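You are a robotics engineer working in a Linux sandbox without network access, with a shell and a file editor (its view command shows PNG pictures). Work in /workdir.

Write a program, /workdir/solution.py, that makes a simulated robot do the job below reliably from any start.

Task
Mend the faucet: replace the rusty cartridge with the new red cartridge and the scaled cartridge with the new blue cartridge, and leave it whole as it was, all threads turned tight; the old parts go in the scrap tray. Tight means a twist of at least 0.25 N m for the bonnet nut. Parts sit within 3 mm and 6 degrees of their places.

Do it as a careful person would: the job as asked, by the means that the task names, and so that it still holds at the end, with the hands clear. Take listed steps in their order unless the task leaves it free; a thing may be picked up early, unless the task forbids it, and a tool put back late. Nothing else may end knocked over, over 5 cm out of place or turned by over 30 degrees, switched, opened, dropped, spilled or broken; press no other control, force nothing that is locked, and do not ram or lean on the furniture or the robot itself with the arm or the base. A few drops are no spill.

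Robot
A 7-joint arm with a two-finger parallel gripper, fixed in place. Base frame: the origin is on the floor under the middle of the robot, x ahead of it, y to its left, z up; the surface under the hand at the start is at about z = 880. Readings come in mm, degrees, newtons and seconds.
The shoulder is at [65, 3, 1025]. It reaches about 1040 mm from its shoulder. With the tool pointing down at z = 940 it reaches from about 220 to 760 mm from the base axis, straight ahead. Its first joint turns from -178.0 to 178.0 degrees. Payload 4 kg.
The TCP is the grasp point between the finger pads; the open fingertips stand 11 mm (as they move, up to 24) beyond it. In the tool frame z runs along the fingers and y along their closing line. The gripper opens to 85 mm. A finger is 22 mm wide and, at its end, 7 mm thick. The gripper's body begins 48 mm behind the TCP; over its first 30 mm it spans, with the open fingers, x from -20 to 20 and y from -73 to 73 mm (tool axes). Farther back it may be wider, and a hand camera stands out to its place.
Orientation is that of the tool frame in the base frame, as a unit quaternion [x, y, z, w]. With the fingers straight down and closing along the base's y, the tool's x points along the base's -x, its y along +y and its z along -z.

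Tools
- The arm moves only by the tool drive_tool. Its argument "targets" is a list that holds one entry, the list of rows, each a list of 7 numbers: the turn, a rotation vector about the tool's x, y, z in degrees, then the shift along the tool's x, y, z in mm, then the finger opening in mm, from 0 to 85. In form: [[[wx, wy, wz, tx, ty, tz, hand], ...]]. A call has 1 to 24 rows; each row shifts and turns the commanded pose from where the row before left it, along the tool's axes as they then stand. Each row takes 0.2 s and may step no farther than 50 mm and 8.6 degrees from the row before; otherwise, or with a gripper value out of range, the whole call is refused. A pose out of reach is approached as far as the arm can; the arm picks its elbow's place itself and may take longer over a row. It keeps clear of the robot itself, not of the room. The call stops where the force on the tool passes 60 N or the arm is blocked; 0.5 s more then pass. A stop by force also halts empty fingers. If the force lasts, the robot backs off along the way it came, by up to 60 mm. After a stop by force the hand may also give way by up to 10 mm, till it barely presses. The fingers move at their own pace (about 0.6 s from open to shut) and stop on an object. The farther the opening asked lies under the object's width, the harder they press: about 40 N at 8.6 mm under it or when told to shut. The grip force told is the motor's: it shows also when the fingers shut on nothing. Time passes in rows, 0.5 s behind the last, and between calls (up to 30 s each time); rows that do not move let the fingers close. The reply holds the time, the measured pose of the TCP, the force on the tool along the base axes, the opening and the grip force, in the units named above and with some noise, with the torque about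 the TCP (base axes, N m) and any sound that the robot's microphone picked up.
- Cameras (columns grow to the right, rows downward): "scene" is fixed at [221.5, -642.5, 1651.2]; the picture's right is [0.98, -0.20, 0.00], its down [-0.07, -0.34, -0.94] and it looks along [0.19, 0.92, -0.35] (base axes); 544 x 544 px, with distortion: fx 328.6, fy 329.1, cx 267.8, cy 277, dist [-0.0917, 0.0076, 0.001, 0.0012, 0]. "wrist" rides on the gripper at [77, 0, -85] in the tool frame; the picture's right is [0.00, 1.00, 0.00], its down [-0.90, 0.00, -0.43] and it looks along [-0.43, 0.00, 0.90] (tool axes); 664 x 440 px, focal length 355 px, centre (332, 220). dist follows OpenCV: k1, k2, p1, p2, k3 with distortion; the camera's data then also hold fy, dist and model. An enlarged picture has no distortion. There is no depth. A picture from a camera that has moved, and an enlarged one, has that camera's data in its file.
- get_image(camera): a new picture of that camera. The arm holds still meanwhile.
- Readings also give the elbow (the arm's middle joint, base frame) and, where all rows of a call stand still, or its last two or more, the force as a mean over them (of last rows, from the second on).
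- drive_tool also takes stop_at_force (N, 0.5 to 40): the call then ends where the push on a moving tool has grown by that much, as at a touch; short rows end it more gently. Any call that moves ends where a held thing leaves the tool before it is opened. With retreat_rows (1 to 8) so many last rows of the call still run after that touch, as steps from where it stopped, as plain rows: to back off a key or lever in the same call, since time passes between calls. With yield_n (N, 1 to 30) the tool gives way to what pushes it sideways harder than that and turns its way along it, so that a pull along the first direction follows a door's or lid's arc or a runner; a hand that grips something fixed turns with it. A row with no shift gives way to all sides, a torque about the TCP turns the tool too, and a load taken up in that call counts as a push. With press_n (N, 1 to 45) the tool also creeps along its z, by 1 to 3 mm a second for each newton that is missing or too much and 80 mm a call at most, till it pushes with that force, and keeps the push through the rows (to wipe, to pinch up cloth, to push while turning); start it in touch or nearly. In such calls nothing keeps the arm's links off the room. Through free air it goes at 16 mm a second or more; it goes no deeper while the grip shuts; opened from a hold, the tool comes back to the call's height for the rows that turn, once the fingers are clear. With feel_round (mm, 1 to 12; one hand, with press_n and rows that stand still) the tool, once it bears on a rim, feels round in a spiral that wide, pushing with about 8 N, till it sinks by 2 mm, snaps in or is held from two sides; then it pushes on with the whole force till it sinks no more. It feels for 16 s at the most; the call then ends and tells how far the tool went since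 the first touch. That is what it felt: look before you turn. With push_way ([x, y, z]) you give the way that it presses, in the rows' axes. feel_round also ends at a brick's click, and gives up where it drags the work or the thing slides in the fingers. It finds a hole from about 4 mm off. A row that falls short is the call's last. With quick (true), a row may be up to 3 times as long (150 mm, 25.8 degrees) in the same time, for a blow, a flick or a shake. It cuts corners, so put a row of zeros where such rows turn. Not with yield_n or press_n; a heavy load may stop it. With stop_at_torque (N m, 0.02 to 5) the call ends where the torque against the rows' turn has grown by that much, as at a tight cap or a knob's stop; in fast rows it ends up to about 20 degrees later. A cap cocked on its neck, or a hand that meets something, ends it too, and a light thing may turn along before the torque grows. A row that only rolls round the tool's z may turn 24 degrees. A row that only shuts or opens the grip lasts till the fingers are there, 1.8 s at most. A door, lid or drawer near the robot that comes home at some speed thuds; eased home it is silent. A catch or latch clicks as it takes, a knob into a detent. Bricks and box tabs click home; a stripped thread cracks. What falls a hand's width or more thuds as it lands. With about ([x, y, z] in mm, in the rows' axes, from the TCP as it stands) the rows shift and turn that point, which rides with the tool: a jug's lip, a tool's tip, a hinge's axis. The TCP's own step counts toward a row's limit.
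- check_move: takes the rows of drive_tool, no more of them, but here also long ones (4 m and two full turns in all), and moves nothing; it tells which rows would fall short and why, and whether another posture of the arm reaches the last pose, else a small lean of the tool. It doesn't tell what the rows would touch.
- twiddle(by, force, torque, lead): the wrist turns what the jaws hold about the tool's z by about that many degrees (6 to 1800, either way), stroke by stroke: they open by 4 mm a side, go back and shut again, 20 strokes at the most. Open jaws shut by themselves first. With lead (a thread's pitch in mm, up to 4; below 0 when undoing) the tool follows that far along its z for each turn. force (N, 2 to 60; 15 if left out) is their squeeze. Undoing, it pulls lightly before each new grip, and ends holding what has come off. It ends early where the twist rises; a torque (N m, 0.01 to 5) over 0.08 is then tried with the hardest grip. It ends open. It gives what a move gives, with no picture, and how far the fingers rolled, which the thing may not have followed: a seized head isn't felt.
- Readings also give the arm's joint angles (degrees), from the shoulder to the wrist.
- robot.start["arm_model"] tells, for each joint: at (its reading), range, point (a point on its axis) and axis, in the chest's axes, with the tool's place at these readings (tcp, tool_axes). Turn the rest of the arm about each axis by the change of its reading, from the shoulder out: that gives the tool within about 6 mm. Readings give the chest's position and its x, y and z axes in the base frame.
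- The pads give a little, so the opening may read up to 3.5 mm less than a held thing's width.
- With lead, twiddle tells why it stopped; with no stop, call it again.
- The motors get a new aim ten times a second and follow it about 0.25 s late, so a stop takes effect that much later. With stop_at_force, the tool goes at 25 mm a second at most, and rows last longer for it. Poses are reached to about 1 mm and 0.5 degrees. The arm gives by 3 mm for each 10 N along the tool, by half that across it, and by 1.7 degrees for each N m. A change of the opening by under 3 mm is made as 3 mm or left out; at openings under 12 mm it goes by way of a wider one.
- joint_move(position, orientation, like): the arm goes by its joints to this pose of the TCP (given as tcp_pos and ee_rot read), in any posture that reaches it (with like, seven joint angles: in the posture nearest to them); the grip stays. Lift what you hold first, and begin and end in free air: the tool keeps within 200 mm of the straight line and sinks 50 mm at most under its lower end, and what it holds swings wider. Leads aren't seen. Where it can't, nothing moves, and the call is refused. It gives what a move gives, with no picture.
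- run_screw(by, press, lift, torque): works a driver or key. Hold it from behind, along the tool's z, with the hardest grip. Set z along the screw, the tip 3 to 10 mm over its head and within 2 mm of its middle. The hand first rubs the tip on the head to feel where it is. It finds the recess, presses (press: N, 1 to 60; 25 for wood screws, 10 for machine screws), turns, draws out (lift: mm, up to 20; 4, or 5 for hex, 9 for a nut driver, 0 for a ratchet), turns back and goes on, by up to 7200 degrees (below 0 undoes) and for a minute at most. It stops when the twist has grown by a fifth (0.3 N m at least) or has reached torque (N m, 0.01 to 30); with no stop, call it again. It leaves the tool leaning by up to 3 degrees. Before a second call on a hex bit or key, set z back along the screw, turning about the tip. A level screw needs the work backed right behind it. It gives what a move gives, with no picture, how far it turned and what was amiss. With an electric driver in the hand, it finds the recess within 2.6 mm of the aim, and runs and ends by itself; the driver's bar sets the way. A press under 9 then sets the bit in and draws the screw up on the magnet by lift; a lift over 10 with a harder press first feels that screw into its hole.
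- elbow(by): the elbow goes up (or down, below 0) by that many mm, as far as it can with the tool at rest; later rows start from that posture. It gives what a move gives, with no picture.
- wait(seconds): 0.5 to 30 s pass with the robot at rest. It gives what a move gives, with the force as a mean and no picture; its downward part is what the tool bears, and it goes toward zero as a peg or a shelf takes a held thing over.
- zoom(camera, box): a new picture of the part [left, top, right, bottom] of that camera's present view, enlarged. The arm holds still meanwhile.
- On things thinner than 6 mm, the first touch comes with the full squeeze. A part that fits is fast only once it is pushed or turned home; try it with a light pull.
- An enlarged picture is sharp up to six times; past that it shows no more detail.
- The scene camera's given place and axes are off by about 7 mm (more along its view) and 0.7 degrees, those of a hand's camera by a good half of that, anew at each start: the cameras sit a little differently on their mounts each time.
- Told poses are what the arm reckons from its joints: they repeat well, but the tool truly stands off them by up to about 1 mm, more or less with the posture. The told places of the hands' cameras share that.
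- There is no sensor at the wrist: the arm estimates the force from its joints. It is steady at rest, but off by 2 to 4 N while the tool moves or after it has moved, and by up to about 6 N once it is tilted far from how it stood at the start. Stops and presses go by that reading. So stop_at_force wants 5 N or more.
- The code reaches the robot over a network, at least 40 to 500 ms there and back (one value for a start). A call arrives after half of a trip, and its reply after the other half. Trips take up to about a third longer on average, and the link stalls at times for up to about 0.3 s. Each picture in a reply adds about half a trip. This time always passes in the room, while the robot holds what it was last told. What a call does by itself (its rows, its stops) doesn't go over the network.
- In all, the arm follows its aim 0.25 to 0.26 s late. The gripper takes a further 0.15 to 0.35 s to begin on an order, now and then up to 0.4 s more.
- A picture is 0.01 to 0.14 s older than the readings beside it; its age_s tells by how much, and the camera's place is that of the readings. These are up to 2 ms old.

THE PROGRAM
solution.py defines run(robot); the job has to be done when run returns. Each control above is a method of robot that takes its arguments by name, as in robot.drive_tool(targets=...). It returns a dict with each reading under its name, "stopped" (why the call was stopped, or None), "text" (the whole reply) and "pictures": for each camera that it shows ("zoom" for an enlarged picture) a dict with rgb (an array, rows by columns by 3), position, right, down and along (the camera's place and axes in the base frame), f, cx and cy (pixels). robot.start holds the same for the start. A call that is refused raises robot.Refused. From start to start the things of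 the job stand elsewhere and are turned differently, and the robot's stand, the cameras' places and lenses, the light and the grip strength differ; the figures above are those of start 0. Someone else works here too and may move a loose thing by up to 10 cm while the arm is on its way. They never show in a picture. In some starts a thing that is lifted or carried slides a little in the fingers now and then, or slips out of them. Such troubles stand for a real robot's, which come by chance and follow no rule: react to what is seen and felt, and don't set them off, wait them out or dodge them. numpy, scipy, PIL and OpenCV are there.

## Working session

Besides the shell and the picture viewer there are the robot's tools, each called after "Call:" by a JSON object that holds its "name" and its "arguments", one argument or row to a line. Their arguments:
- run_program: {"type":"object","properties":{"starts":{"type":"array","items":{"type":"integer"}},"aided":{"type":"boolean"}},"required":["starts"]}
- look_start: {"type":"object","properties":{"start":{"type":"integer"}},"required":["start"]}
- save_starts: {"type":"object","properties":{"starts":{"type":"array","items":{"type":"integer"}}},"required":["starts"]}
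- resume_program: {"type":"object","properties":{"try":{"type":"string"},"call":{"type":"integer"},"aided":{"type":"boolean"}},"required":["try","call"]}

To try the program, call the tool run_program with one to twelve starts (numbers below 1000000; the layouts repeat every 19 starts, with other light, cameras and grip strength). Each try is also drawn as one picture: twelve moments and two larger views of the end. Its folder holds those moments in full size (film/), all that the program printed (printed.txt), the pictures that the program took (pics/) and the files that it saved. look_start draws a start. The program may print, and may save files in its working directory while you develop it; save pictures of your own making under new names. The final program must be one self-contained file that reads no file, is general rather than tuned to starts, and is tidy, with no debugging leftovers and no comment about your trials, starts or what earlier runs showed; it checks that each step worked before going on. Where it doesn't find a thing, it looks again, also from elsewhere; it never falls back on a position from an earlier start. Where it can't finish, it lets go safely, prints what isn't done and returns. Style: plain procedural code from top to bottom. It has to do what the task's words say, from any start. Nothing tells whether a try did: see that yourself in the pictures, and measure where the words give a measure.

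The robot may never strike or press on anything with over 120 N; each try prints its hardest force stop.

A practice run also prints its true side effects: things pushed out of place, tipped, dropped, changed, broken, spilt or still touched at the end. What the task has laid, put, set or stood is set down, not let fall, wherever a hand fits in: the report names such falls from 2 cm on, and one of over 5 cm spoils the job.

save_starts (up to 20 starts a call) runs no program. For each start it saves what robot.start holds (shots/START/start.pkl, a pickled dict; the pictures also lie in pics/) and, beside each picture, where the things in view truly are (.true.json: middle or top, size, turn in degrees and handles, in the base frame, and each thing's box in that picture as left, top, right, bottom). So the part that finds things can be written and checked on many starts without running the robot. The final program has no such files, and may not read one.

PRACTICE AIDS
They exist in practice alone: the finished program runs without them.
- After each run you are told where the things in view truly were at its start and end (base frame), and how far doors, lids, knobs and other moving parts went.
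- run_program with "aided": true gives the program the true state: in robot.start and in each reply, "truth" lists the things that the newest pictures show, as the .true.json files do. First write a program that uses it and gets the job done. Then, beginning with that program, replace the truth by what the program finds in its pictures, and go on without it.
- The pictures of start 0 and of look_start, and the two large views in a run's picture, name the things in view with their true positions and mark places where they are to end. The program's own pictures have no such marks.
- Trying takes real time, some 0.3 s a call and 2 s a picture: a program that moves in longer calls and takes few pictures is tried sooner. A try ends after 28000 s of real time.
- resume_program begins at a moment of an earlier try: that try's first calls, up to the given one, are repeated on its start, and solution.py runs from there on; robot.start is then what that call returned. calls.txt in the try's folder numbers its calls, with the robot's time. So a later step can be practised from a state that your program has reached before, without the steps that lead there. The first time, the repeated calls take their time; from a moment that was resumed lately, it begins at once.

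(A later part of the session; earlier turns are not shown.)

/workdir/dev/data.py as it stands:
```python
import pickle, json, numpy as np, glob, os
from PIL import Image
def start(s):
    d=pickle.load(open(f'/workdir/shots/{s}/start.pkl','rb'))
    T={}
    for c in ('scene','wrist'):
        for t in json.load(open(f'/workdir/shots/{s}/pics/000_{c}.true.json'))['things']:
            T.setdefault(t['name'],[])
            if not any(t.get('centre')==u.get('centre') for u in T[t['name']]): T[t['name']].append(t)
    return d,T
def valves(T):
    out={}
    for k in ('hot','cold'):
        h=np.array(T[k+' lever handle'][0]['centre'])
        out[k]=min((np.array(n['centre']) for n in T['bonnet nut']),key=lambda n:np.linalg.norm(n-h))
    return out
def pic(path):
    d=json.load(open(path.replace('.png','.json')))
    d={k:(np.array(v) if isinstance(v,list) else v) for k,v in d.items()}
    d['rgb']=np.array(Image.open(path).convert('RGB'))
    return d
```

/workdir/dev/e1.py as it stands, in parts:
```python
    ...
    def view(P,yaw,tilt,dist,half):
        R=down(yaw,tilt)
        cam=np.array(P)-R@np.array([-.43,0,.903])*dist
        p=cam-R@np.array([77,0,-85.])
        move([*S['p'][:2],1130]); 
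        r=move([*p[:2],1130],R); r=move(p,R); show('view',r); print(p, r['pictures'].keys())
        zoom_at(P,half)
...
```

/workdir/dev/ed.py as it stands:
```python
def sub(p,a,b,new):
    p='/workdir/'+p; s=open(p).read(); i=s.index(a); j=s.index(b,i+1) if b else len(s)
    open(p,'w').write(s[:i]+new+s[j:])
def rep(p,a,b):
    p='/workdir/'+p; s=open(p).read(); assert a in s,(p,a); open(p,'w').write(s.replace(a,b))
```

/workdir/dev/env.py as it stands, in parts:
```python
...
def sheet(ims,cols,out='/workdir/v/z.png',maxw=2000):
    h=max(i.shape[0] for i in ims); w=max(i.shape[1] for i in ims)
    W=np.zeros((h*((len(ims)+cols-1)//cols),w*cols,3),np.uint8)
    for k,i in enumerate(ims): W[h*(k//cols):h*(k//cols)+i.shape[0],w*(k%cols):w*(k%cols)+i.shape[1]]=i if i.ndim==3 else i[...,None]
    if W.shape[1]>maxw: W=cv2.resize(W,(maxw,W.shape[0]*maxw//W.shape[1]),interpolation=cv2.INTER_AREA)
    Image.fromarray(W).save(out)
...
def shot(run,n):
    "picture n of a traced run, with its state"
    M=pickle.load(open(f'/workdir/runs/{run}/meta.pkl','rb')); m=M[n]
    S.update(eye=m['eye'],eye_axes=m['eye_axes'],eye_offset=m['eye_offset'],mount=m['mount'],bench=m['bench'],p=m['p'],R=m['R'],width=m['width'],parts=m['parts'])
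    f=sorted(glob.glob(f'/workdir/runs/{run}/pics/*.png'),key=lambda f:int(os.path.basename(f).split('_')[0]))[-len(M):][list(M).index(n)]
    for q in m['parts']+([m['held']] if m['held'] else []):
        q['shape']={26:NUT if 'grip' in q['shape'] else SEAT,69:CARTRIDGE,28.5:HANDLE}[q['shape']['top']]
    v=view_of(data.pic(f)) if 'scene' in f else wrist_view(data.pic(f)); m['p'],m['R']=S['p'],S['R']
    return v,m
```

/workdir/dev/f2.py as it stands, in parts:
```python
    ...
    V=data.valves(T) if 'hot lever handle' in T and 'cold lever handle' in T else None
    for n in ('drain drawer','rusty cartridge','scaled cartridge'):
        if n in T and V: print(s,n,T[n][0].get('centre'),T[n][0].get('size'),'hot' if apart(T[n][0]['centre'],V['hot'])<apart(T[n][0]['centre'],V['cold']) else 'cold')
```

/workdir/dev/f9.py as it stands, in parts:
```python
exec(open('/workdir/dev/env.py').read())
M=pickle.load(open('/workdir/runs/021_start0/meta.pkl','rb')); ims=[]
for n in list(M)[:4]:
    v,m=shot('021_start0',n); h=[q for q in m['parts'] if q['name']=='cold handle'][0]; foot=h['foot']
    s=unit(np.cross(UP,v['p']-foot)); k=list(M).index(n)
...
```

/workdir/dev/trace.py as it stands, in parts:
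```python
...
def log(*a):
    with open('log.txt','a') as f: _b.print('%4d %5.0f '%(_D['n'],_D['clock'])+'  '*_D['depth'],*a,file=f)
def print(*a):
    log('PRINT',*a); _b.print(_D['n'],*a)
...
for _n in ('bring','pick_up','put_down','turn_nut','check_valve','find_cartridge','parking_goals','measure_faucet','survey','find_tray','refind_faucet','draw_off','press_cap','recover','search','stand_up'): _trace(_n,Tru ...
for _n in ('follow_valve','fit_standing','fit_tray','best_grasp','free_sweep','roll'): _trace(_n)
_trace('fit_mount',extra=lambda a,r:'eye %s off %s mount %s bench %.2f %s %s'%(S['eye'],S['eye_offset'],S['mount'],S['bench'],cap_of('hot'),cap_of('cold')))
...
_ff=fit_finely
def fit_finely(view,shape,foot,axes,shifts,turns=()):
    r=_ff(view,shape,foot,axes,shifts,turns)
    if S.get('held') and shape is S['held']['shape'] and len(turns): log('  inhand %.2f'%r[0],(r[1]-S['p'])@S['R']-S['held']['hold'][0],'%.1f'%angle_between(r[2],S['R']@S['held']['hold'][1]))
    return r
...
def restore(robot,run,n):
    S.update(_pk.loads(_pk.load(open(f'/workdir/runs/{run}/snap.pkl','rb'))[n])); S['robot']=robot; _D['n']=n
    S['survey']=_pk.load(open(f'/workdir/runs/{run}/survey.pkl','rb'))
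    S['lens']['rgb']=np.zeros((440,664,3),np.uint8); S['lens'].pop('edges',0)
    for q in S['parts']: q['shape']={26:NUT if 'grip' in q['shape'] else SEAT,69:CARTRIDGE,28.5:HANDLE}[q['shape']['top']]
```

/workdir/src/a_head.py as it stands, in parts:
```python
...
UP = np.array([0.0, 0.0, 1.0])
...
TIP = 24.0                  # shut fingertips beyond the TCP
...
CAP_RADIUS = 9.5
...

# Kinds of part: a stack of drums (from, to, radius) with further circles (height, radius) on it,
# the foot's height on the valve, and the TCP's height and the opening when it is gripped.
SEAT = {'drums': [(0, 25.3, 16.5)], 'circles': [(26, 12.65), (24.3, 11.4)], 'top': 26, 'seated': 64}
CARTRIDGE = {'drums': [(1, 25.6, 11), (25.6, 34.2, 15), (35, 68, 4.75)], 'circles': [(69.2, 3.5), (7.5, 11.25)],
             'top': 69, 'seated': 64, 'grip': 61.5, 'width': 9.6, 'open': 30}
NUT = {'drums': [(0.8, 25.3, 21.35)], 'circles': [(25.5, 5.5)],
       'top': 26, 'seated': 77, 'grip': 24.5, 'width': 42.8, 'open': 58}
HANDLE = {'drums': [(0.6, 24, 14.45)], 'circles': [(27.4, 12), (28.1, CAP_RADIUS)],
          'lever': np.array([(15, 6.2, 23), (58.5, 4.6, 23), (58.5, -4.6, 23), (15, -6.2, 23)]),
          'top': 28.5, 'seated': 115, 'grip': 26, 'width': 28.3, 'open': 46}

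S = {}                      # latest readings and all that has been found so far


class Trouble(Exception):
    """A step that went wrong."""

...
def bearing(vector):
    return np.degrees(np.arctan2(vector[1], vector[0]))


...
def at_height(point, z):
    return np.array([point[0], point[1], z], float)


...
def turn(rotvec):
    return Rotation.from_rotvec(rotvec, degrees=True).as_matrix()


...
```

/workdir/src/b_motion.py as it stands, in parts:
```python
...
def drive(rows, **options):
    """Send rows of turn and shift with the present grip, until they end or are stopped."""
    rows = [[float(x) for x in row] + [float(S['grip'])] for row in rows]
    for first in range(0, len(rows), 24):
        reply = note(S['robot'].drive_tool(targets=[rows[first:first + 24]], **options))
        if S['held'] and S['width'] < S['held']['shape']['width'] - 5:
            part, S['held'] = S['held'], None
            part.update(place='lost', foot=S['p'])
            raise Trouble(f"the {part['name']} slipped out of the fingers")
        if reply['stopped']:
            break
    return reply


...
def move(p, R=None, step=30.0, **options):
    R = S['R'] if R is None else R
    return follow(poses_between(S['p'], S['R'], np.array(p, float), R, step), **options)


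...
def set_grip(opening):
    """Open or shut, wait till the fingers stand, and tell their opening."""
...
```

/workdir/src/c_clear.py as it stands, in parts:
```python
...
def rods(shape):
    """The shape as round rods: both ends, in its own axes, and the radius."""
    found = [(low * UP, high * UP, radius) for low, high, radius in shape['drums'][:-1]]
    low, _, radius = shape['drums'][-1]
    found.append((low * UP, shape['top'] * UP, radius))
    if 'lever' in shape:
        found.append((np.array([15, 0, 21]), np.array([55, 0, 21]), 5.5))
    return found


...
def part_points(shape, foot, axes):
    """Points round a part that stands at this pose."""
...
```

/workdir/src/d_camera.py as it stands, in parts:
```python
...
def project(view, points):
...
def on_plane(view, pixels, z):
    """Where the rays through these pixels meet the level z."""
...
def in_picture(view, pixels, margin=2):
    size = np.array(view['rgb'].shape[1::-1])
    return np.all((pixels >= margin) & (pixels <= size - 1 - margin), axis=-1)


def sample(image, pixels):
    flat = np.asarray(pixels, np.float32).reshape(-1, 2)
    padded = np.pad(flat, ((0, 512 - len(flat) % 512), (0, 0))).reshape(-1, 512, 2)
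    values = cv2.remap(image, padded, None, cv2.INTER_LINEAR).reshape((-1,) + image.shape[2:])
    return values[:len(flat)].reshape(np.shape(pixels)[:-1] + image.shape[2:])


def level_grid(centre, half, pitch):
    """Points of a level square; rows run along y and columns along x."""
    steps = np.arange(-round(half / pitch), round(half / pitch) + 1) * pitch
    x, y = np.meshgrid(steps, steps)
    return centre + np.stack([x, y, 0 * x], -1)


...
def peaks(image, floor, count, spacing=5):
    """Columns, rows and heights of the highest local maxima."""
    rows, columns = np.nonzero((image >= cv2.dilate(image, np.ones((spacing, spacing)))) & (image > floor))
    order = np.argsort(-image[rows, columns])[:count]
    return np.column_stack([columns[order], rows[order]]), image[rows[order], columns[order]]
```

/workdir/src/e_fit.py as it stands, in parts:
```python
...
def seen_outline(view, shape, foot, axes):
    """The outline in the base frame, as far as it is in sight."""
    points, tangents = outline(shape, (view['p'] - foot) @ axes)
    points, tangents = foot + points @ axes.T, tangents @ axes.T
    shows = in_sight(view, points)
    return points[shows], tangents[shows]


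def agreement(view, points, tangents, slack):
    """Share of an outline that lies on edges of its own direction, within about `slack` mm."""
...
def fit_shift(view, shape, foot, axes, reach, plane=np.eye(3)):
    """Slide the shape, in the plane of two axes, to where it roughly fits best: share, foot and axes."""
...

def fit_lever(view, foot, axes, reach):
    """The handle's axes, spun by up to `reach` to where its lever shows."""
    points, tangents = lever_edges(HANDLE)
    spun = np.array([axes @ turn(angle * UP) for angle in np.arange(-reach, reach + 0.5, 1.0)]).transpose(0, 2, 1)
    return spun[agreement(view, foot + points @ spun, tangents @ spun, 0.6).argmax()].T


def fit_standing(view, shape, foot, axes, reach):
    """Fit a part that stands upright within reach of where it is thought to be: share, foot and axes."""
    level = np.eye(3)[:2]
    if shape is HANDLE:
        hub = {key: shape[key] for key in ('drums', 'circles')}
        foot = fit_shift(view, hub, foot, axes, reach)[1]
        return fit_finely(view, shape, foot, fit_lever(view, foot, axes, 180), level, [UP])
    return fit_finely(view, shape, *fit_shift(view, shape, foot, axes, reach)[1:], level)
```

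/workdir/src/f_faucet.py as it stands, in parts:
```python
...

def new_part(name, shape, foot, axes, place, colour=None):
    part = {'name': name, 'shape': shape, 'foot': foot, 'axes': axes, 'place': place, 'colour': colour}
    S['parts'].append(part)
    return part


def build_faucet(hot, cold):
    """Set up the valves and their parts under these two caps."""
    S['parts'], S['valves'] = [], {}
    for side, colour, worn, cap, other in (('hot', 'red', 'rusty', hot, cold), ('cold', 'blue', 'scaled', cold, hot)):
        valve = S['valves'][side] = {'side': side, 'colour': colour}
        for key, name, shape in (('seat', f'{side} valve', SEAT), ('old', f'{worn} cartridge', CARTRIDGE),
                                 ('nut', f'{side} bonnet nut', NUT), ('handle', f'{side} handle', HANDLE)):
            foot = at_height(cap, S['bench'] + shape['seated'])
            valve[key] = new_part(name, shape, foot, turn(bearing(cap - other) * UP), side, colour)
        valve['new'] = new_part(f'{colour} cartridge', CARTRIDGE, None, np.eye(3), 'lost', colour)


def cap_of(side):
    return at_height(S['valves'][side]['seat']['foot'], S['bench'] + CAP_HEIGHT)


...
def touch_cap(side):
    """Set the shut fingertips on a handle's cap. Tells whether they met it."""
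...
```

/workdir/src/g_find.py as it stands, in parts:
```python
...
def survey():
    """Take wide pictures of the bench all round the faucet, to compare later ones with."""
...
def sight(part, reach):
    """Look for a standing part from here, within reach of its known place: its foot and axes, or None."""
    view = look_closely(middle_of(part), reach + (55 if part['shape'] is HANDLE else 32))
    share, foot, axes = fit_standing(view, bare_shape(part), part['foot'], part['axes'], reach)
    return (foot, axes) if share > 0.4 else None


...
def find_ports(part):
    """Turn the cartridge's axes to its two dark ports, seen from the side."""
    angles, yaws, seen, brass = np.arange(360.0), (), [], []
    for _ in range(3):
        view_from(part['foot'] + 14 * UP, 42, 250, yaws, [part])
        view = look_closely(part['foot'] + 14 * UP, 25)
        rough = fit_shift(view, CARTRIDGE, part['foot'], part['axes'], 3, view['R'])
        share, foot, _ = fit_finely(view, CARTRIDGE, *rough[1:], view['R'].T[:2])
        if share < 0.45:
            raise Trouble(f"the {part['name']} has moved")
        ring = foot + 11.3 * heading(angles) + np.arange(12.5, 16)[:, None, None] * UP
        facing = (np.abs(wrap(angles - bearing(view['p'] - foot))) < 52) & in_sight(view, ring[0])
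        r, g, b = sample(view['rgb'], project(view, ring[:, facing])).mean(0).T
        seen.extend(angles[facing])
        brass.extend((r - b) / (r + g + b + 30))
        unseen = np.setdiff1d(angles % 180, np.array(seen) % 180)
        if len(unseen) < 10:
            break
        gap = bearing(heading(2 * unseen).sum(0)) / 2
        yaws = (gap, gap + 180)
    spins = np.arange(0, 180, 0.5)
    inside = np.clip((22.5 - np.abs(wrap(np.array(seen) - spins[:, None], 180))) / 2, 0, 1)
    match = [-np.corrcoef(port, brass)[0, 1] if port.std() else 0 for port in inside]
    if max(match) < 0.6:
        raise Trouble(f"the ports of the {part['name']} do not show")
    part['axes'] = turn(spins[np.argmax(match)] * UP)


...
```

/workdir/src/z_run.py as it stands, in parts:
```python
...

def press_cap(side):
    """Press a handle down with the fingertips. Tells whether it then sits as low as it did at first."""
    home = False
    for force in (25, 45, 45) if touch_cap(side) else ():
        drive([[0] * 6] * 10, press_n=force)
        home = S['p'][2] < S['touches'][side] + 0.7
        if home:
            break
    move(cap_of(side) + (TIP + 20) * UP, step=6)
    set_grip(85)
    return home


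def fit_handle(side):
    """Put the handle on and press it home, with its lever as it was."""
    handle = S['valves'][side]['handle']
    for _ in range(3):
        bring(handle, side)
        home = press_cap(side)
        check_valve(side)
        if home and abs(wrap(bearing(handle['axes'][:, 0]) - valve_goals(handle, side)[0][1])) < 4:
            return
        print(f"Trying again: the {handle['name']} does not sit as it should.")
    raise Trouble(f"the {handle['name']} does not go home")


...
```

View /workdir/v/z.png

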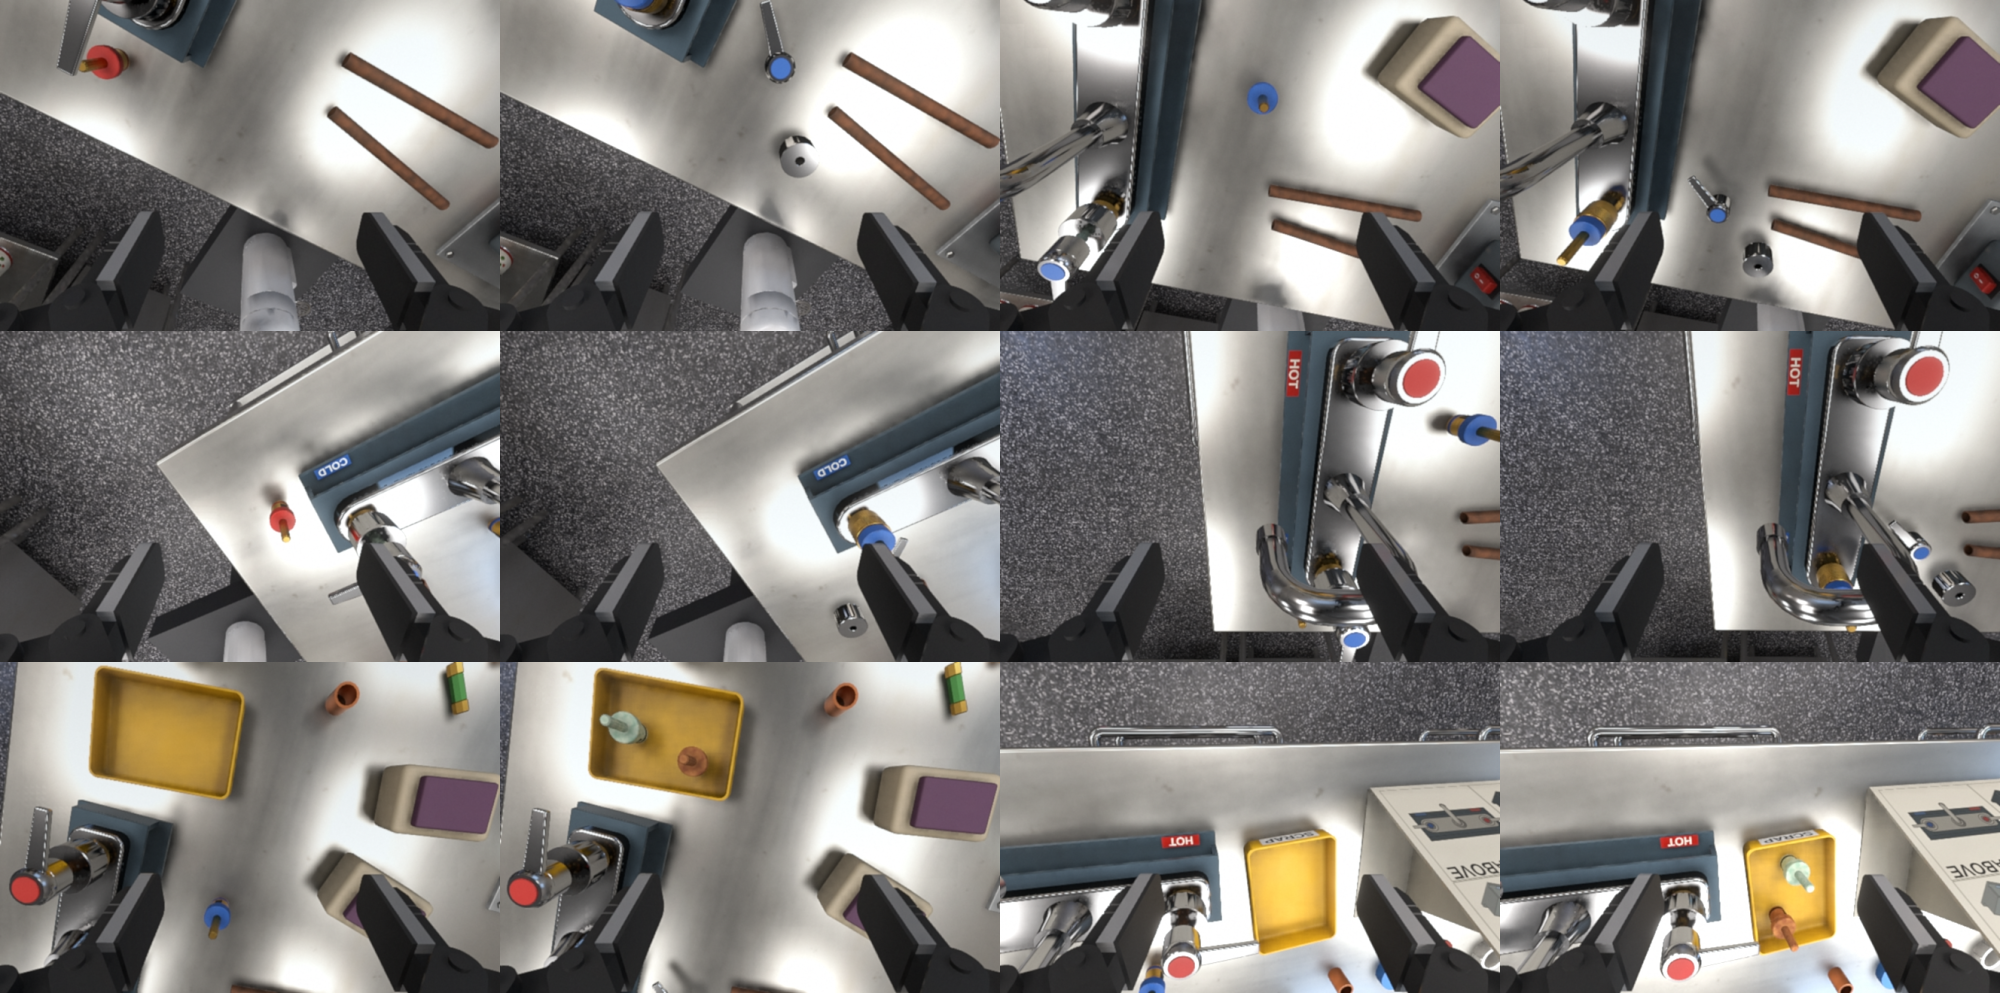

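```bash
cd /workdir; cp -r src old/src_028; grep -n "press_n" runs/028_start1[0145]/log.txt | grep -v "'press_n': 15" | cut -c1-220 | head -30; grep -n "snap" runs/028_start1[0145]/log.txt | cut -c1-260; cat dev/final.py
```

```text
runs/028_start10/log.txt:296: 393   718    > drive_tool {'press_n': 25} stop:  ['heard: snap'] [ 534.9 -214.8 1046.9] F [-5.1 -1.  24.4] Tz -0.02 w 0.0 
runs/028_start10/log.txt:551: 768  1367    > drive_tool {'press_n': 25} stop:  [] [ 392.1  -72.6 1048.1] F [-6.2 -0.8 25.5] Tz -0.17 w 0.0 
runs/028_start10/log.txt:552: 769  1370    > drive_tool {'press_n': 45} stop:  ['heard: snap'] [ 391.7  -72.7 1046.9] F [-10.5  -1.7  45. ] Tz -0.16 w 0.0 
runs/028_start11/log.txt:298: 434   682    > drive_tool {'press_n': 25} stop:  [] [ 569.5 -180.3 1048.5] F [-2.4 -2.8 24.6] Tz 0.26 w 0.0 
runs/028_start11/log.txt:555: 807  1248    > drive_tool {'press_n': 25} stop:  ['heard: snap'] [ 425.7  -37.9 1047.5] F [-5.3 -3.4 24.3] Tz 0.22 w 0.0 
runs/028_start14/log.txt:296: 410   625    > drive_tool {'press_n': 25} stop:  ['heard: snap'] [ 531.7  174.4 1046.9] F [-1.  -4.1 25. ] Tz 0.03 w 0.0 
runs/028_start14/log.txt:550: 784  1164    > drive_tool {'press_n': 25} stop:  ['heard: snap'] [ 327.9  174.6 1047. ] F [-2.8 -3.  26.8] Tz -0.08 w 0.0 
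runs/028_start15/log.txt:292: 413   591    > drive_tool {'press_n': 25} stop:  ['heard: snap'] [ 580.6  175.3 1047.4] F [-2.1 -1.8 23.9] Tz 0.14 w 0.0 
runs/028_start15/log.txt:551: 803  1120    > drive_tool {'press_n': 25} stop:  ['heard: snap'] [ 377.9  173.4 1047.1] F [-6.5 -5.1 25.3] Tz 0.14 w 0.0 
runs/028_start10/log.txt:296: 393   718    > drive_tool {'press_n': 25} stop:  ['heard: snap'] [ 534.9 -214.8 1046.9] F [-5.1 -1.  24.4] Tz -0.02 w 0.0 
runs/028_start10/log.txt:552: 769  1370    > drive_tool {'press_n': 45} stop:  ['heard: snap'] [ 391.7  -72.7 1046.9] F [-10.5  -1.7  45. ] Tz -0.16 w 0.0 
runs/028_start11/log.txt:555: 807  1248    > drive_tool {'press_n': 25} stop:  ['heard: snap'] [ 425.7  -37.9 1047.5] F [-5.3 -3.4 24.3] Tz 0.22 w 0.0 
runs/028_start14/log.txt:296: 410   625    > drive_tool {'press_n': 25} stop:  ['heard: snap'] [ 531.7  174.4 1046.9] F [-1.  -4.1 25. ] Tz 0.03 w 0.0 
runs/028_start14/log.txt:550: 784  1164    > drive_tool {'press_n': 25} stop:  ['heard: snap'] [ 327.9  174.6 1047. ] F [-2.8 -3.  26.8] Tz -0.08 w 0.0 
runs/028_start15/log.txt:292: 413   591    > drive_tool {'press_n': 25} stop:  ['heard: snap'] [ 580.6  175.3 1047.4] F [-2.1 -1.8 23.9] Tz 0.14 w 0.0 
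runs/028_start15/log.txt:551: 803  1120    > drive_tool {'press_n': 25} stop:  ['heard: snap'] [ 377.9  173.4 1047.1] F [-6.5 -5.1 25.3] Tz 0.14 w 0.0 
import sys,glob,pickle,numpy as np
for run in sorted(glob.glob('/workdir/runs/'+sys.argv[1]),key=lambda r:int(r.split('start')[1])):
    M=pickle.load(open(run+'/meta.pkl','rb')); L={}; F={}
    for n,m in M.items():
        for t in m['truth'] or []:
            if 'centre' in t: L[t['name']]=t; F.setdefault(t['name'],t)
    w=lambda a:(a+90)%180-90
    st=L['faucet stand']
    print(run.split('/')[-1],'stand',np.array(st['centre'])-F['faucet stand']['centre'],' '.join('%s dyaw %+d z%d t%d|'%(k[:4],w(L[k]['yaw']-st['yaw']),L[k]['centre'][2],L[k]['tilt']) for k in ('red cartridge','blue cartridge','hot lever handle','cold lever handle') if k in L))
```

```bash
cd /workdir; cat > dev/g1.py <<'E'
exec(open('/workdir/dev/env.py').read())
def brightness(view):
    return cv2.GaussianBlur(np.sqrt(view['rgb'].astype(np.float32) + 8), (0, 0), 1.2)
def changes(before, view):
    light = brightness(view)
    pixels = np.dstack(np.meshgrid(np.arange(light.shape[1]), np.arange(light.shape[0])))
    source = project(before, on_plane(view, pixels, S['bench'] + 20))
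    old = sample(brightness(before), source)
    old += np.median(light - old, axis=(0, 1))
    kernel = np.ones((5, 5))
    change = np.maximum(light - cv2.dilate(old, kernel), cv2.erode(old, kernel) - light).max(-1)
    slope = np.hypot(cv2.Sobel(light, -1, 1, 0), cv2.Sobel(light, -1, 0, 1)).max(-1) / 8
    new = ((change > 0.8) & (cv2.dilate(slope, np.ones((9,9))) > 0.4) & in_picture(before, source)).astype(np.float32)
    for part in S['parts']:
        if part['place'] not in ('hand','lost'):
            hull = cv2.convexHull(project(view, part_points(part['shape'], part['foot'], part['axes'])).astype(np.int32))
            cv2.fillConvexPoly(new, hull, 0); cv2.polylines(new,[hull],True,0,8)
    return new, peaks(cv2.GaussianBlur(new, (0, 0), 14), 0.1, 6, 41)
ims=[]
for run,name in (('028_start9','cold bonnet nut'),('028_start12','cold handle'),('028_start18','rusty cartridge')):
    sv=pickle.load(open(f'/workdir/runs/{run}/survey.pkl','rb'))
    M=pickle.load(open(f'/workdir/runs/{run}/meta.pkl','rb'))
    for n in list(M)[-6:]:
        v,m=shot(run,n)
        for q in S['parts']:
            if q['name']==name: q['place']='lost'
        b=min(sv,key=lambda e:np.linalg.norm(e[1]['p']-v['p']))[1]
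        new,(px,h)=changes(b,v)
        im=v['rgb'].copy(); im[new>0]=(im[new>0]*0.4+np.array([0,255,0])*0.6).astype(np.uint8)
        for u,k in zip(px,h): cv2.circle(im,tuple(int(x) for x in u),30,(255,0,255),2); cv2.putText(im,'%.2f'%k,(int(u[0])+30,int(u[1])),0,0.8,(255,0,255),2)
        ims.append(im)
sheet(ims,4)
E
python3 dev/g1.py
```

```text
(no output)
```

View /workdir/v/z.png

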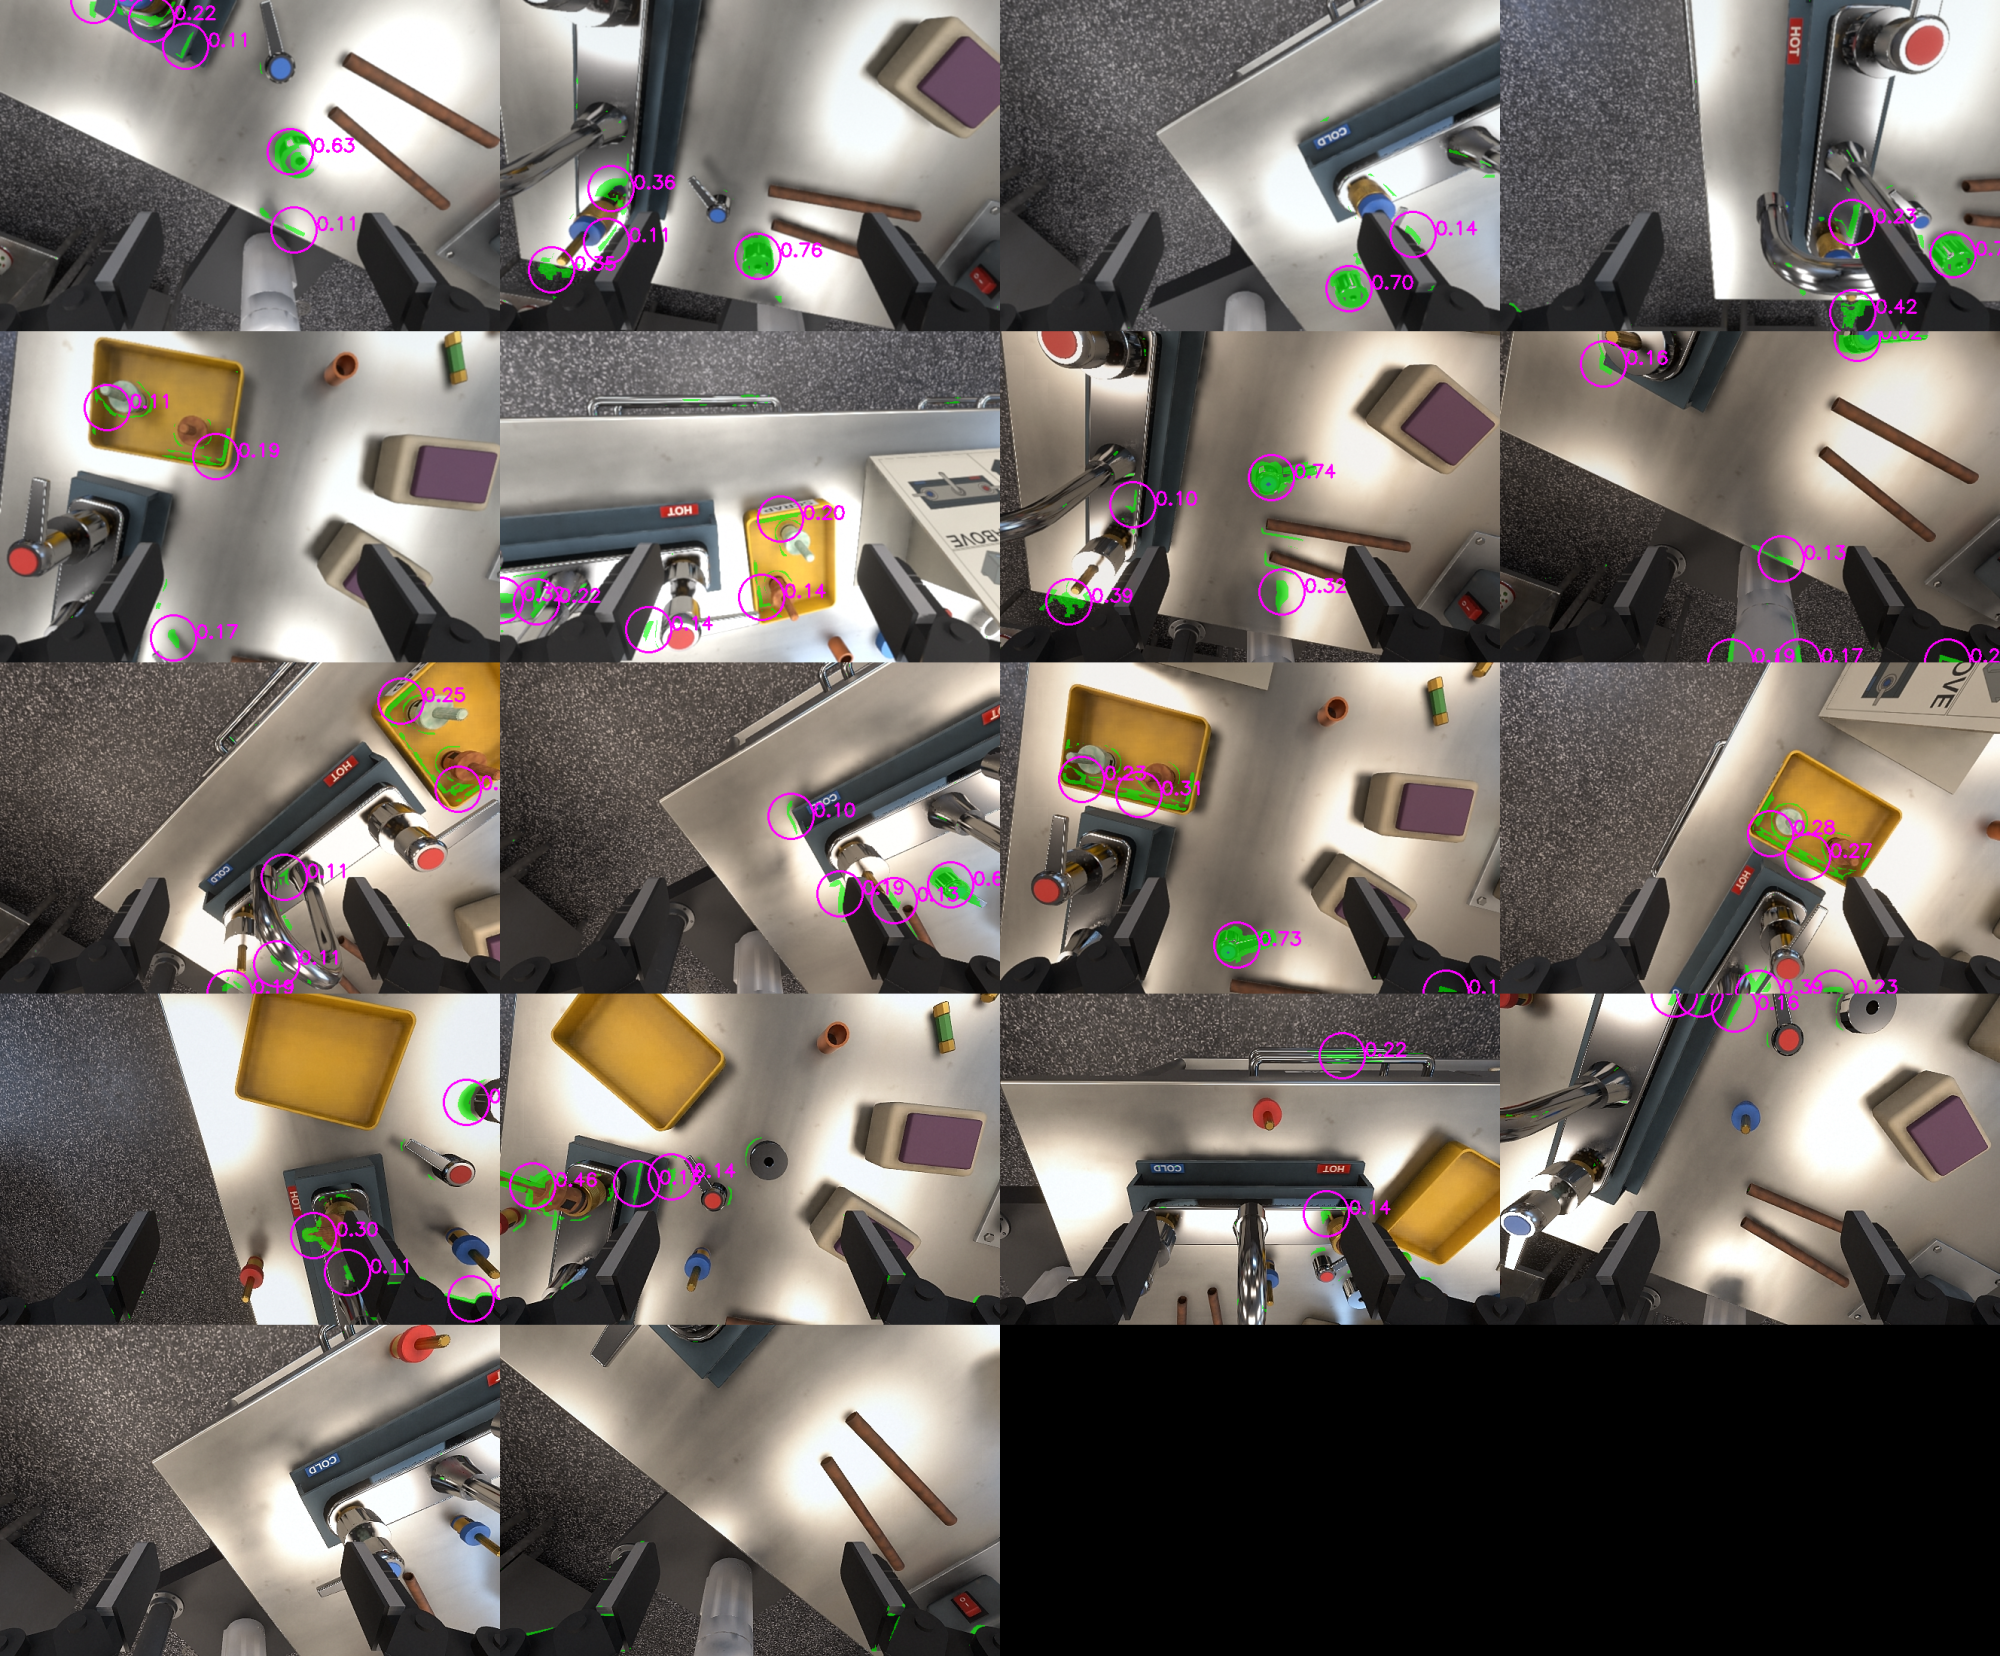

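```bash
cd /workdir; cat > /tmp/p1.py <<'E'
exec(open('dev/ed.py').read())
# ---- shapes
sub('src/a_head.py',"# Kinds of part","S = {}",'''# Kinds of part: a stack of drums (from, to, radius) with further circles (height, radius) on it,
# the foot's height on the valve, the TCP's height and the width where it is gripped, and the
# ways it may come to rest, as turns about its own z and then about a level line.
SEAT = {'drums': [(0, 25.3, 16.5)], 'circles': [(26, 12.65), (24.3, 11.4)], 'top': 26, 'seated': 64}
CARTRIDGE = {'drums': [(1, 25.6, 11), (25.6, 34.2, 15), (35, 68, 4.75)], 'circles': [(69.2, 3.5), (7.5, 11.25)],
             'top': 69, 'seated': 64, 'grip': 61.5, 'width': 9.6, 'open': 30,
             'rests': [(0, 0), (0, 22), (0, 81), (0, 103)]}
NUT = {'drums': [(0.8, 25.3, 21.35)], 'circles': [(25.5, 5.5), (0.3, 16.5)],
       'top': 26, 'seated': 77, 'grip': 24.5, 'width': 42.8, 'open': 58,
       'rests': [(0, 0), (0, 22), (0, 90), (0, 180)]}
HANDLE = {'drums': [(0.6, 24, 14.45)], 'circles': [(27.4, 12), (28.1, CAP_RADIUS), (0.1, 5)],
          'lever': np.array([(15, 6.2, 23), (58.5, 4.6, 23), (58.5, -4.6, 23), (15, -6.2, 23)]),
          'top': 28.5, 'seated': 115, 'grip': 26, 'width': 28.3, 'open': 46,
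          'rests': [(0, 0), (80, 90), (-80, 90), (0, 178)]}

''')
rep('src/b_motion.py',"""        if S['held'] and S['width'] < S['held']['shape']['width'] - 5:
            part, S['held'] = S['held'], None
            part.update(place='lost', foot=S['p'])
            raise""","""        if S['held'] and S['width'] < S['held']['grasp']['width'] - 5:
            part, S['held'] = S['held'], None
            part.update(place='lost', foot=S['p'])
            raise""")
rep('src/c_clear.py',"np.array([55, 0, 21]), 5.5","np.array([58, 0, 22]), 5.0")
# ---- fits over several views
sub('src/e_fit.py',"def fit_finely","def fit_lever",'''def fit_finely(views, shape, foot, axes, shifts, turns=(), slacks=(0.6, 0.3)):
    """Refine a pose along some directions and about some axes: share, foot and axes."""
    share, count = 0.0, len(shifts)
    shifts, turns = np.reshape(shifts, (-1, 3)), np.reshape(turns, (-1, 3))
    for slack in slacks:
        outlines = [(view, *seen_outline(view, shape, foot, axes)) for view in views]
        outlines = [entry for entry in outlines if len(entry[1]) >= 30]
        if not outlines:
            return 0.0, foot, axes
        middle = outlines[0][1].mean(0)

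        def misfit(x):
            Q, moved = turn(2 * x[count:] @ turns), middle + x[:count] @ shifts
            return -np.mean([agreement(view, moved + (points - middle) @ Q.T, tangents @ Q.T, slack)
                             for view, points, tangents in outlines])

        simplex = slack * np.eye(count + len(turns) + 1, count + len(turns), -1)
        best = minimize(misfit, simplex[0], method='Nelder-Mead',
                        options={'initial_simplex': simplex, 'xatol': 0.03, 'fatol': 1e-3})
        Q = turn(2 * best.x[count:] @ turns)
        share, foot, axes = -best.fun, middle + best.x[:count] @ shifts + Q @ (foot - middle), Q @ axes
    return share, foot, axes


''')
sub('src/e_fit.py',"def fit_standing",None,'''def fit_nearby(view, shape, foot, axes, reach):
    """Fit a part that is within reach of where it is thought to be, on the same level: share, foot and axes."""
    level = np.eye(3)[:2]
    if shape is HANDLE and axes[2, 2] > 0.999:
        hub = {key: shape[key] for key in ('drums', 'circles')}
        foot = fit_shift(view, hub, foot, axes, reach)[1]
        return fit_finely([view], shape, foot, fit_lever(view, foot, axes, 180), level, [UP])
    return fit_finely([view], shape, *fit_shift(view, shape, foot, axes, reach)[1:], level)


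def fit_anyhow(views, shape, spot, levels):
    """Fit a part near the spot in any of its rest poses, its lowest point at one of the levels: share, foot and axes."""
    shifts = np.vstack([level_grid(level * UP, 24, 2.4).reshape(-1, 3) for level in levels])
    fits = []
    for spin, tilt in shape['rests']:
        rough = []
        for yaw in range(0, 360, 10) if tilt % 180 or shape is HANDLE else [0]:
            axes = Rotation.from_euler('zyz', [spin, tilt, yaw], degrees=True).as_matrix()
            points = part_points(shape, np.zeros(3), axes)
            foot = at_height(spot - axes[:, 2] * min(shape['top'] / 2, 25), -points[:, 2].min())
            shares = np.zeros(len(shifts))
            for view in views:
                points, tangents = seen_outline(view, shape, foot + shifts.mean(0), axes)
                if len(points) >= 30:
                    shares += agreement(view, points[::3] + (shifts - shifts.mean(0))[:, None], tangents[::3], 1.5)
            rough.append((shares.max(), foot + shifts[shares.argmax()], axes))
        for _, foot, axes in sorted(rough, key=lambda fit: -fit[0])[:4]:
            turns = axes.T[:3 if shape is HANDLE else 2]
            fits.append(fit_finely(views, shape, foot, axes, np.eye(3), turns, (1.2, 0.6, 0.3)))
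    return max(fits, key=lambda fit: fit[0])


''')
rep('src/g_find.py',"fit_standing(view","fit_nearby(view")
rep('src/g_find.py',"fit_finely(view,","fit_finely([view],")
rep('src/h_carry.py',"fit_finely(view,","fit_finely([view],")
rep('dev/trace.py',"def fit_finely(view,shape,foot,axes,shifts,turns=()):\n    r=_ff(view,shape,foot,axes,shifts,turns)","def fit_finely(view,shape,foot,axes,shifts,turns=(),slacks=(0.6,0.3)):\n    r=_ff(view,shape,foot,axes,shifts,turns,slacks)\n    if len(view)>1: log('  multi %.2f'%r[0],r[1],r[2][:,2],r[2][:,0]) if r[0]>0.3 else 0")
rep('dev/trace.py',"'fit_standing'","'fit_nearby'")
rep('dev/lg.sh',"fit_standing","fit_nearby")
# ---- parts
rep('src/f_faucet.py',"""def new_part(name, shape, foot, axes, place, colour=None):
    part = {'name': name, 'shape': shape, 'foot': foot, 'axes': axes, 'place': place, 'colour': colour}""",
"""def new_part(name, shape, side, foot, axes, place, colour=None):
    part = {'name': name, 'shape': shape, 'side': side, 'foot': foot, 'axes': axes, 'place': place, 'colour': colour}""")
rep('src/f_faucet.py',"new_part(name, shape, foot, turn(bearing(cap - other) * UP), side, colour)","new_part(name, shape, side, foot, turn(bearing(cap - other) * UP), side)")
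rep('src/f_faucet.py',"CARTRIDGE, None, np.eye(3), 'lost', colour)","CARTRIDGE, side, foot, np.eye(3), 'lost', colour)")
rep('src/f_faucet.py',"{'side': side, 'colour': colour}","{'colour': colour}")
# ---- press
sub('src/z_run.py',"def press_cap","def fit_handle",'''def press_cap(side):
    """Press a handle down with the fingertips. Tells whether it snapped in, or sits as low as it did at first."""
    home = False
    for force in (25, 45, 45, 45):
        if not touch_cap(side):
            break
        home = force > 25 and S['p'][2] < S['touches'][side] + 0.55
        if home or 'snap' in drive([[0] * 6] * 12, press_n=force)['text']:
            home = True
            break
    move(cap_of(side) + (TIP + 20) * UP, step=6)
    set_grip(85)
    return home


''')
E
python3 /tmp/p1.py; sed -n '1,12p' runs/028_start10/calls.txt; grep -n "snap" runs/028_start10/calls.txt | head -3; python3 - <<'E'
import pickle
d=pickle.load(open('/workdir/shots/0/start.pkl','rb')); print(d['text'][:1500])
E
bash dev/lg.sh 028_start10 150 | sed -n '8,75p'
```

```text
1 1.3 s drive_tool
2 1.7 s get_image
3 2.3 s get_image
4 16.8 s joint_move
5 17.2 s get_image
6 17.9 s get_image
7 21.3 s drive_tool
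8 21.7 s get_image
9 25.2 s drive_tool
10 26.3 s drive_tool
11 26.7 s get_image
12 29.5 s drive_tool
clock: 0.0
tcp_pos: [368.0, 77.4, 1169.0]
ee_rot: [0.001, 1.0, 0.0, -0.001]
force: [0.0, 0.0, 0.1]
wrist_torque: [-0.01, -0.01, 0.0]
grip_width: 85.2
grasp_force: 0.1
joint angles: [118.8, -23.0, 73.1, 84.8, 22.4, 101.4, 137.5]
elbow: [145.1, -135.1, 1414.0]
chest position: [-0.0, -0.1, 1024.8]
chest axes: [[1.0, 0.0, 0.0], [0.0, 1.0, 0.0], [0.0, 0.0, 1.0]]
 68 123 fit_tray {} -> (1.4311979 [ 663.68 -304.36 879.65] 114) 
 68 123 fit_tray {} -> (1.1162986 [ 663.68 -304.36 879.65] 114) 
 68 123 fit_tray {} -> (0.25067386 [ 19.68 -72.36 879.65] 135) 
 68 123 fit_tray {} -> (0.2166615 [ 15.68 227.64 879.65] 150) 
 68 123 fit_tray {} -> (0.1864865 [ 3.68 283.64 879.65] 87) 
 68 123 fit_tray {} -> (0.2299984 [519.68 303.64 879.65] 51) 
 70 127 fit_tray {} -> (1.3638979 [ 663.68 -304.36 879.65] 114) 
 70 127 find_cart red cart
 72 132 fit_standing {} {} [ 564.23 -167.24 879.65]  16 -> (0.20 [ 561.15 -178.79 879.65] ) 
 72 132 sight red cart 16 -> None T[450.0, 42.0, 915.0] yaw140.0 tilt0 z[880.0, 949.0] 
 75 135 fit_standing {} {} [ 585.41 -145.56 879.65]  16 -> (0.15 [ 572.28 -165.03 879.65] ) 
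 75 135 sight red cart 16 -> None T[450.0, 42.0, 915.0] yaw140.0 tilt0 z[880.0, 949.0] 
 77 138 fit_standing {} {} [ 584.64 -187.53 879.65]  16 -> (0.16 [ 588.54 -192.6 879.65] ) 
 77 138 sight red cart 16 -> None T[450.0, 42.0, 915.0] yaw140.0 tilt0 z[880.0, 949.0] 
 81 145 fit_standing {} {} [440.77 34.25 879.65]  16 -> (0.77 [450.2 41.86 879.65] ) 
 81 145 sight red cart 16 -> ([450.2 41.86 879.65] ) T[450.0, 42.0, 915.0] yaw140.0 tilt0 z[880.0, 949.0] 
 81 145 find_cart blue cart
 85 152 fit_standing {} {} [450.62 -53.08 879.65]  16 -> (0.23 [448.27 -69.5 879.65] ) 
 85 152 sight blue cart 16 -> None T[319.0, -24.0, 915.0] yaw23.0 tilt0 z[880.0, 949.0] 
 87 155 fit_standing {} {} [438.89 -40.7 879.65]  16 -> (0.17 [424.82 -42.84 879.65] ) 
 87 155 sight blue cart 16 -> None T[319.0, -24.0, 915.0] yaw23.0 tilt0 z[880.0, 949.0] 
 90 158 fit_standing {} {} [426.02 -29.88 879.65]  16 -> (0.13 [415.11 -30.98 879.65] ) 
 90 158 sight blue cart 16 -> None T[319.0, -24.0, 915.0] yaw23.0 tilt0 z[880.0, 949.0] 
 94 163 fit_standing {} {} [330.12 -27.27 879.65]  16 -> (0.84 [319.27 -24.27 879.65] ) 
 94 163 sight blue cart 16 -> ([319.27 -24.27 879.65] ) T[319.0, -24.0, 915.0] yaw23.0 tilt0 z[880.0, 949.0] 
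 94 163 bring hot handle bench
 98 170 fit_standing {} {} [ 535.71 -216.05 994.65] ax-44.9/0.0 10 -> (0.77 [ 535.19 -216.28 994.65] ax-45.0/0.0) 
 98 170 sight hot handle 10 -> ([ 535.19 -216.28 994.65] ax-45.0/0.0) T[550.0, -232.0, 1009.0] yaw135.0 tilt0 z[995.0, 1024.0] 
 98 170 follow_valve hot -> 0.00 
 103 178 fit_standing {} {} [ 535.71 -216.05 994.65] ax-45.0/0.0 6 -> (0.68 [ 535.45 -215.97 994.65] ax-44.6/0.0) 
 103 178 sight hot handle 6 -> ([ 535.45 -215.97 994.65] ax-44.6/0.0) T[550.0, -232.0, 1009.0] yaw135.0 tilt0 z[995.0, 1024.0] 
 107 186 feel_to [ 535.71 -216.05 1020.93] ax-45.0/12.0 -> True at [ 536.4 -216.4 1021.2] F [-0.6 -1.2 0.7] 
 112 192 draw_off hot handle
 114 195 feel_to [ 535.9 -216.2 1028.9] ax-45.0/12.0 -> True at [ 536. -216. 1027.2] F [-1.3 -0.9 -1.7] 
 114 195 draw_off -> True 
 120 204 inhand 0.69 [-2.51 0.15 0.47] 2.7
 120 204 inhand 0.69 [-2.53 0.14 0.45] 2.7
 120 204 has_slid hot handle -> False hold [-5.7 -0. 25.63] pitch 12.0 | p [ 450.1 -300.99 920.17] ax-104.8/11.9 T[444.0, -322.0, 909.0] yaw75.0 tilt0
 123 210 feel_to [ 449.94 -300.21 900.9 ] ax-105.0/12.0 -> False at [ 450.2 -300. 905.6] F [-1.3 -0.1 0.1] 
 129 217 fit_standing {} {} [ 449.9 -299.95 879.65] ax-105.0/0.0 14 -> (0.81 [ 450.54 -299.85 879.65] ax-105.1/0.0) 
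 129 217 sight hot handle 14 -> ([ 450.54 -299.85 879.65] ax-105.1/0.0) T[444.0, -321.0, 894.0] yaw75.0 tilt0 z[880.0, 908.0] 
 131 220 fit_standing {} {} [ 535.71 -216.05 956.65] ax-44.9/0.0 10 -> (0.79 [ 535.81 -216.14 956.65] ax-44.9/0.0) 
 131 220 sight hot nut 10 -> ([ 535.81 -216.14 956.65] ax-44.9/0.0) T[535.0, -217.0, 970.0] yaw135.0 tilt0 z[957.0, 983.0] 
 131 220 follow_valve hot -> 0.00 
 131 220 turn_nut hot 1100
 134 229 feel_to [ 535.71 -216.05 981.15] -> True at [ 536. -216.2 980.7] F [-0.9 -1.2 -0.2] 
 137 238 roll 265.00 14 1.50 -> (264.97 False) 
 140 245 roll -264.97 22 -> (264.97 False) 
 143 254 roll 265.00 14 1.50 -> (265.18 False) 
 146 262 roll -265.18 22 -> (265.13 False) 
 152 273 roll 265.00 14 1.50 -> (265.15 False) 
 155 281 roll -265.15 22 -> (265.38 False) 
 159 290 roll 265.00 14 1.50 -> (265.13 False) 
 162 298 roll -265.13 22 -> (265.19 False) 
 166 304 roll 39.59 14 1.50 -> (39.45 False) 
 169 309 turn_nut -> False 
 169 309 bring hot nut bench
 172 311 fit_standing {} {} [ 535.71 -216.05 961.15] ax-44.9/0.0 10 -> (0.73 [ 535.83 -216.25 961.15] ax-44.9/0.0) 
 172 311 sight hot nut 10 -> ([ 535.83 -216.25 961.15] ax-44.9/0.0) T[535.0, -216.0, 974.0] yaw155.0 tilt0 z[961.0, 987.0] 
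 172 311 follow_valve hot -> 0.00 
 177 321 fit_standing {} {} [ 535.71 -216.05 961.15] ax-44.9/0.0 6 -> (0.85 [ 535.47 -215.98 961.15] ax-44.9/0.0) 
 177 321 sight hot nut 6 -> ([ 535.47 -215.98 961.15] ax-44.9/0.0) T[535.0, -216.0, 974.0] yaw155.0 tilt0 z[961.0, 987.0] 
 178 326 feel_to [ 535.71 -216.05 985.65] ax45.1/0.0 -> True at [ 536.2 -216.2 985.1] F [ 0.6 -0.8 -0.4] 
 183 333 draw_off hot nut
 184 334 feel_to [ 536.1 -215.7 993.8] ax45.2/0.1 -> True at [ 535.8 -215.7 994.1] F [-0.2 0. -1.7] 
 184 334 draw_off -> True 
 190 345 inhand 0.86 [ 0.17 0. -1.26] 0.2
 190 345 inhand 0.86 [ 0.25 -0. -1.31] 0.1
```

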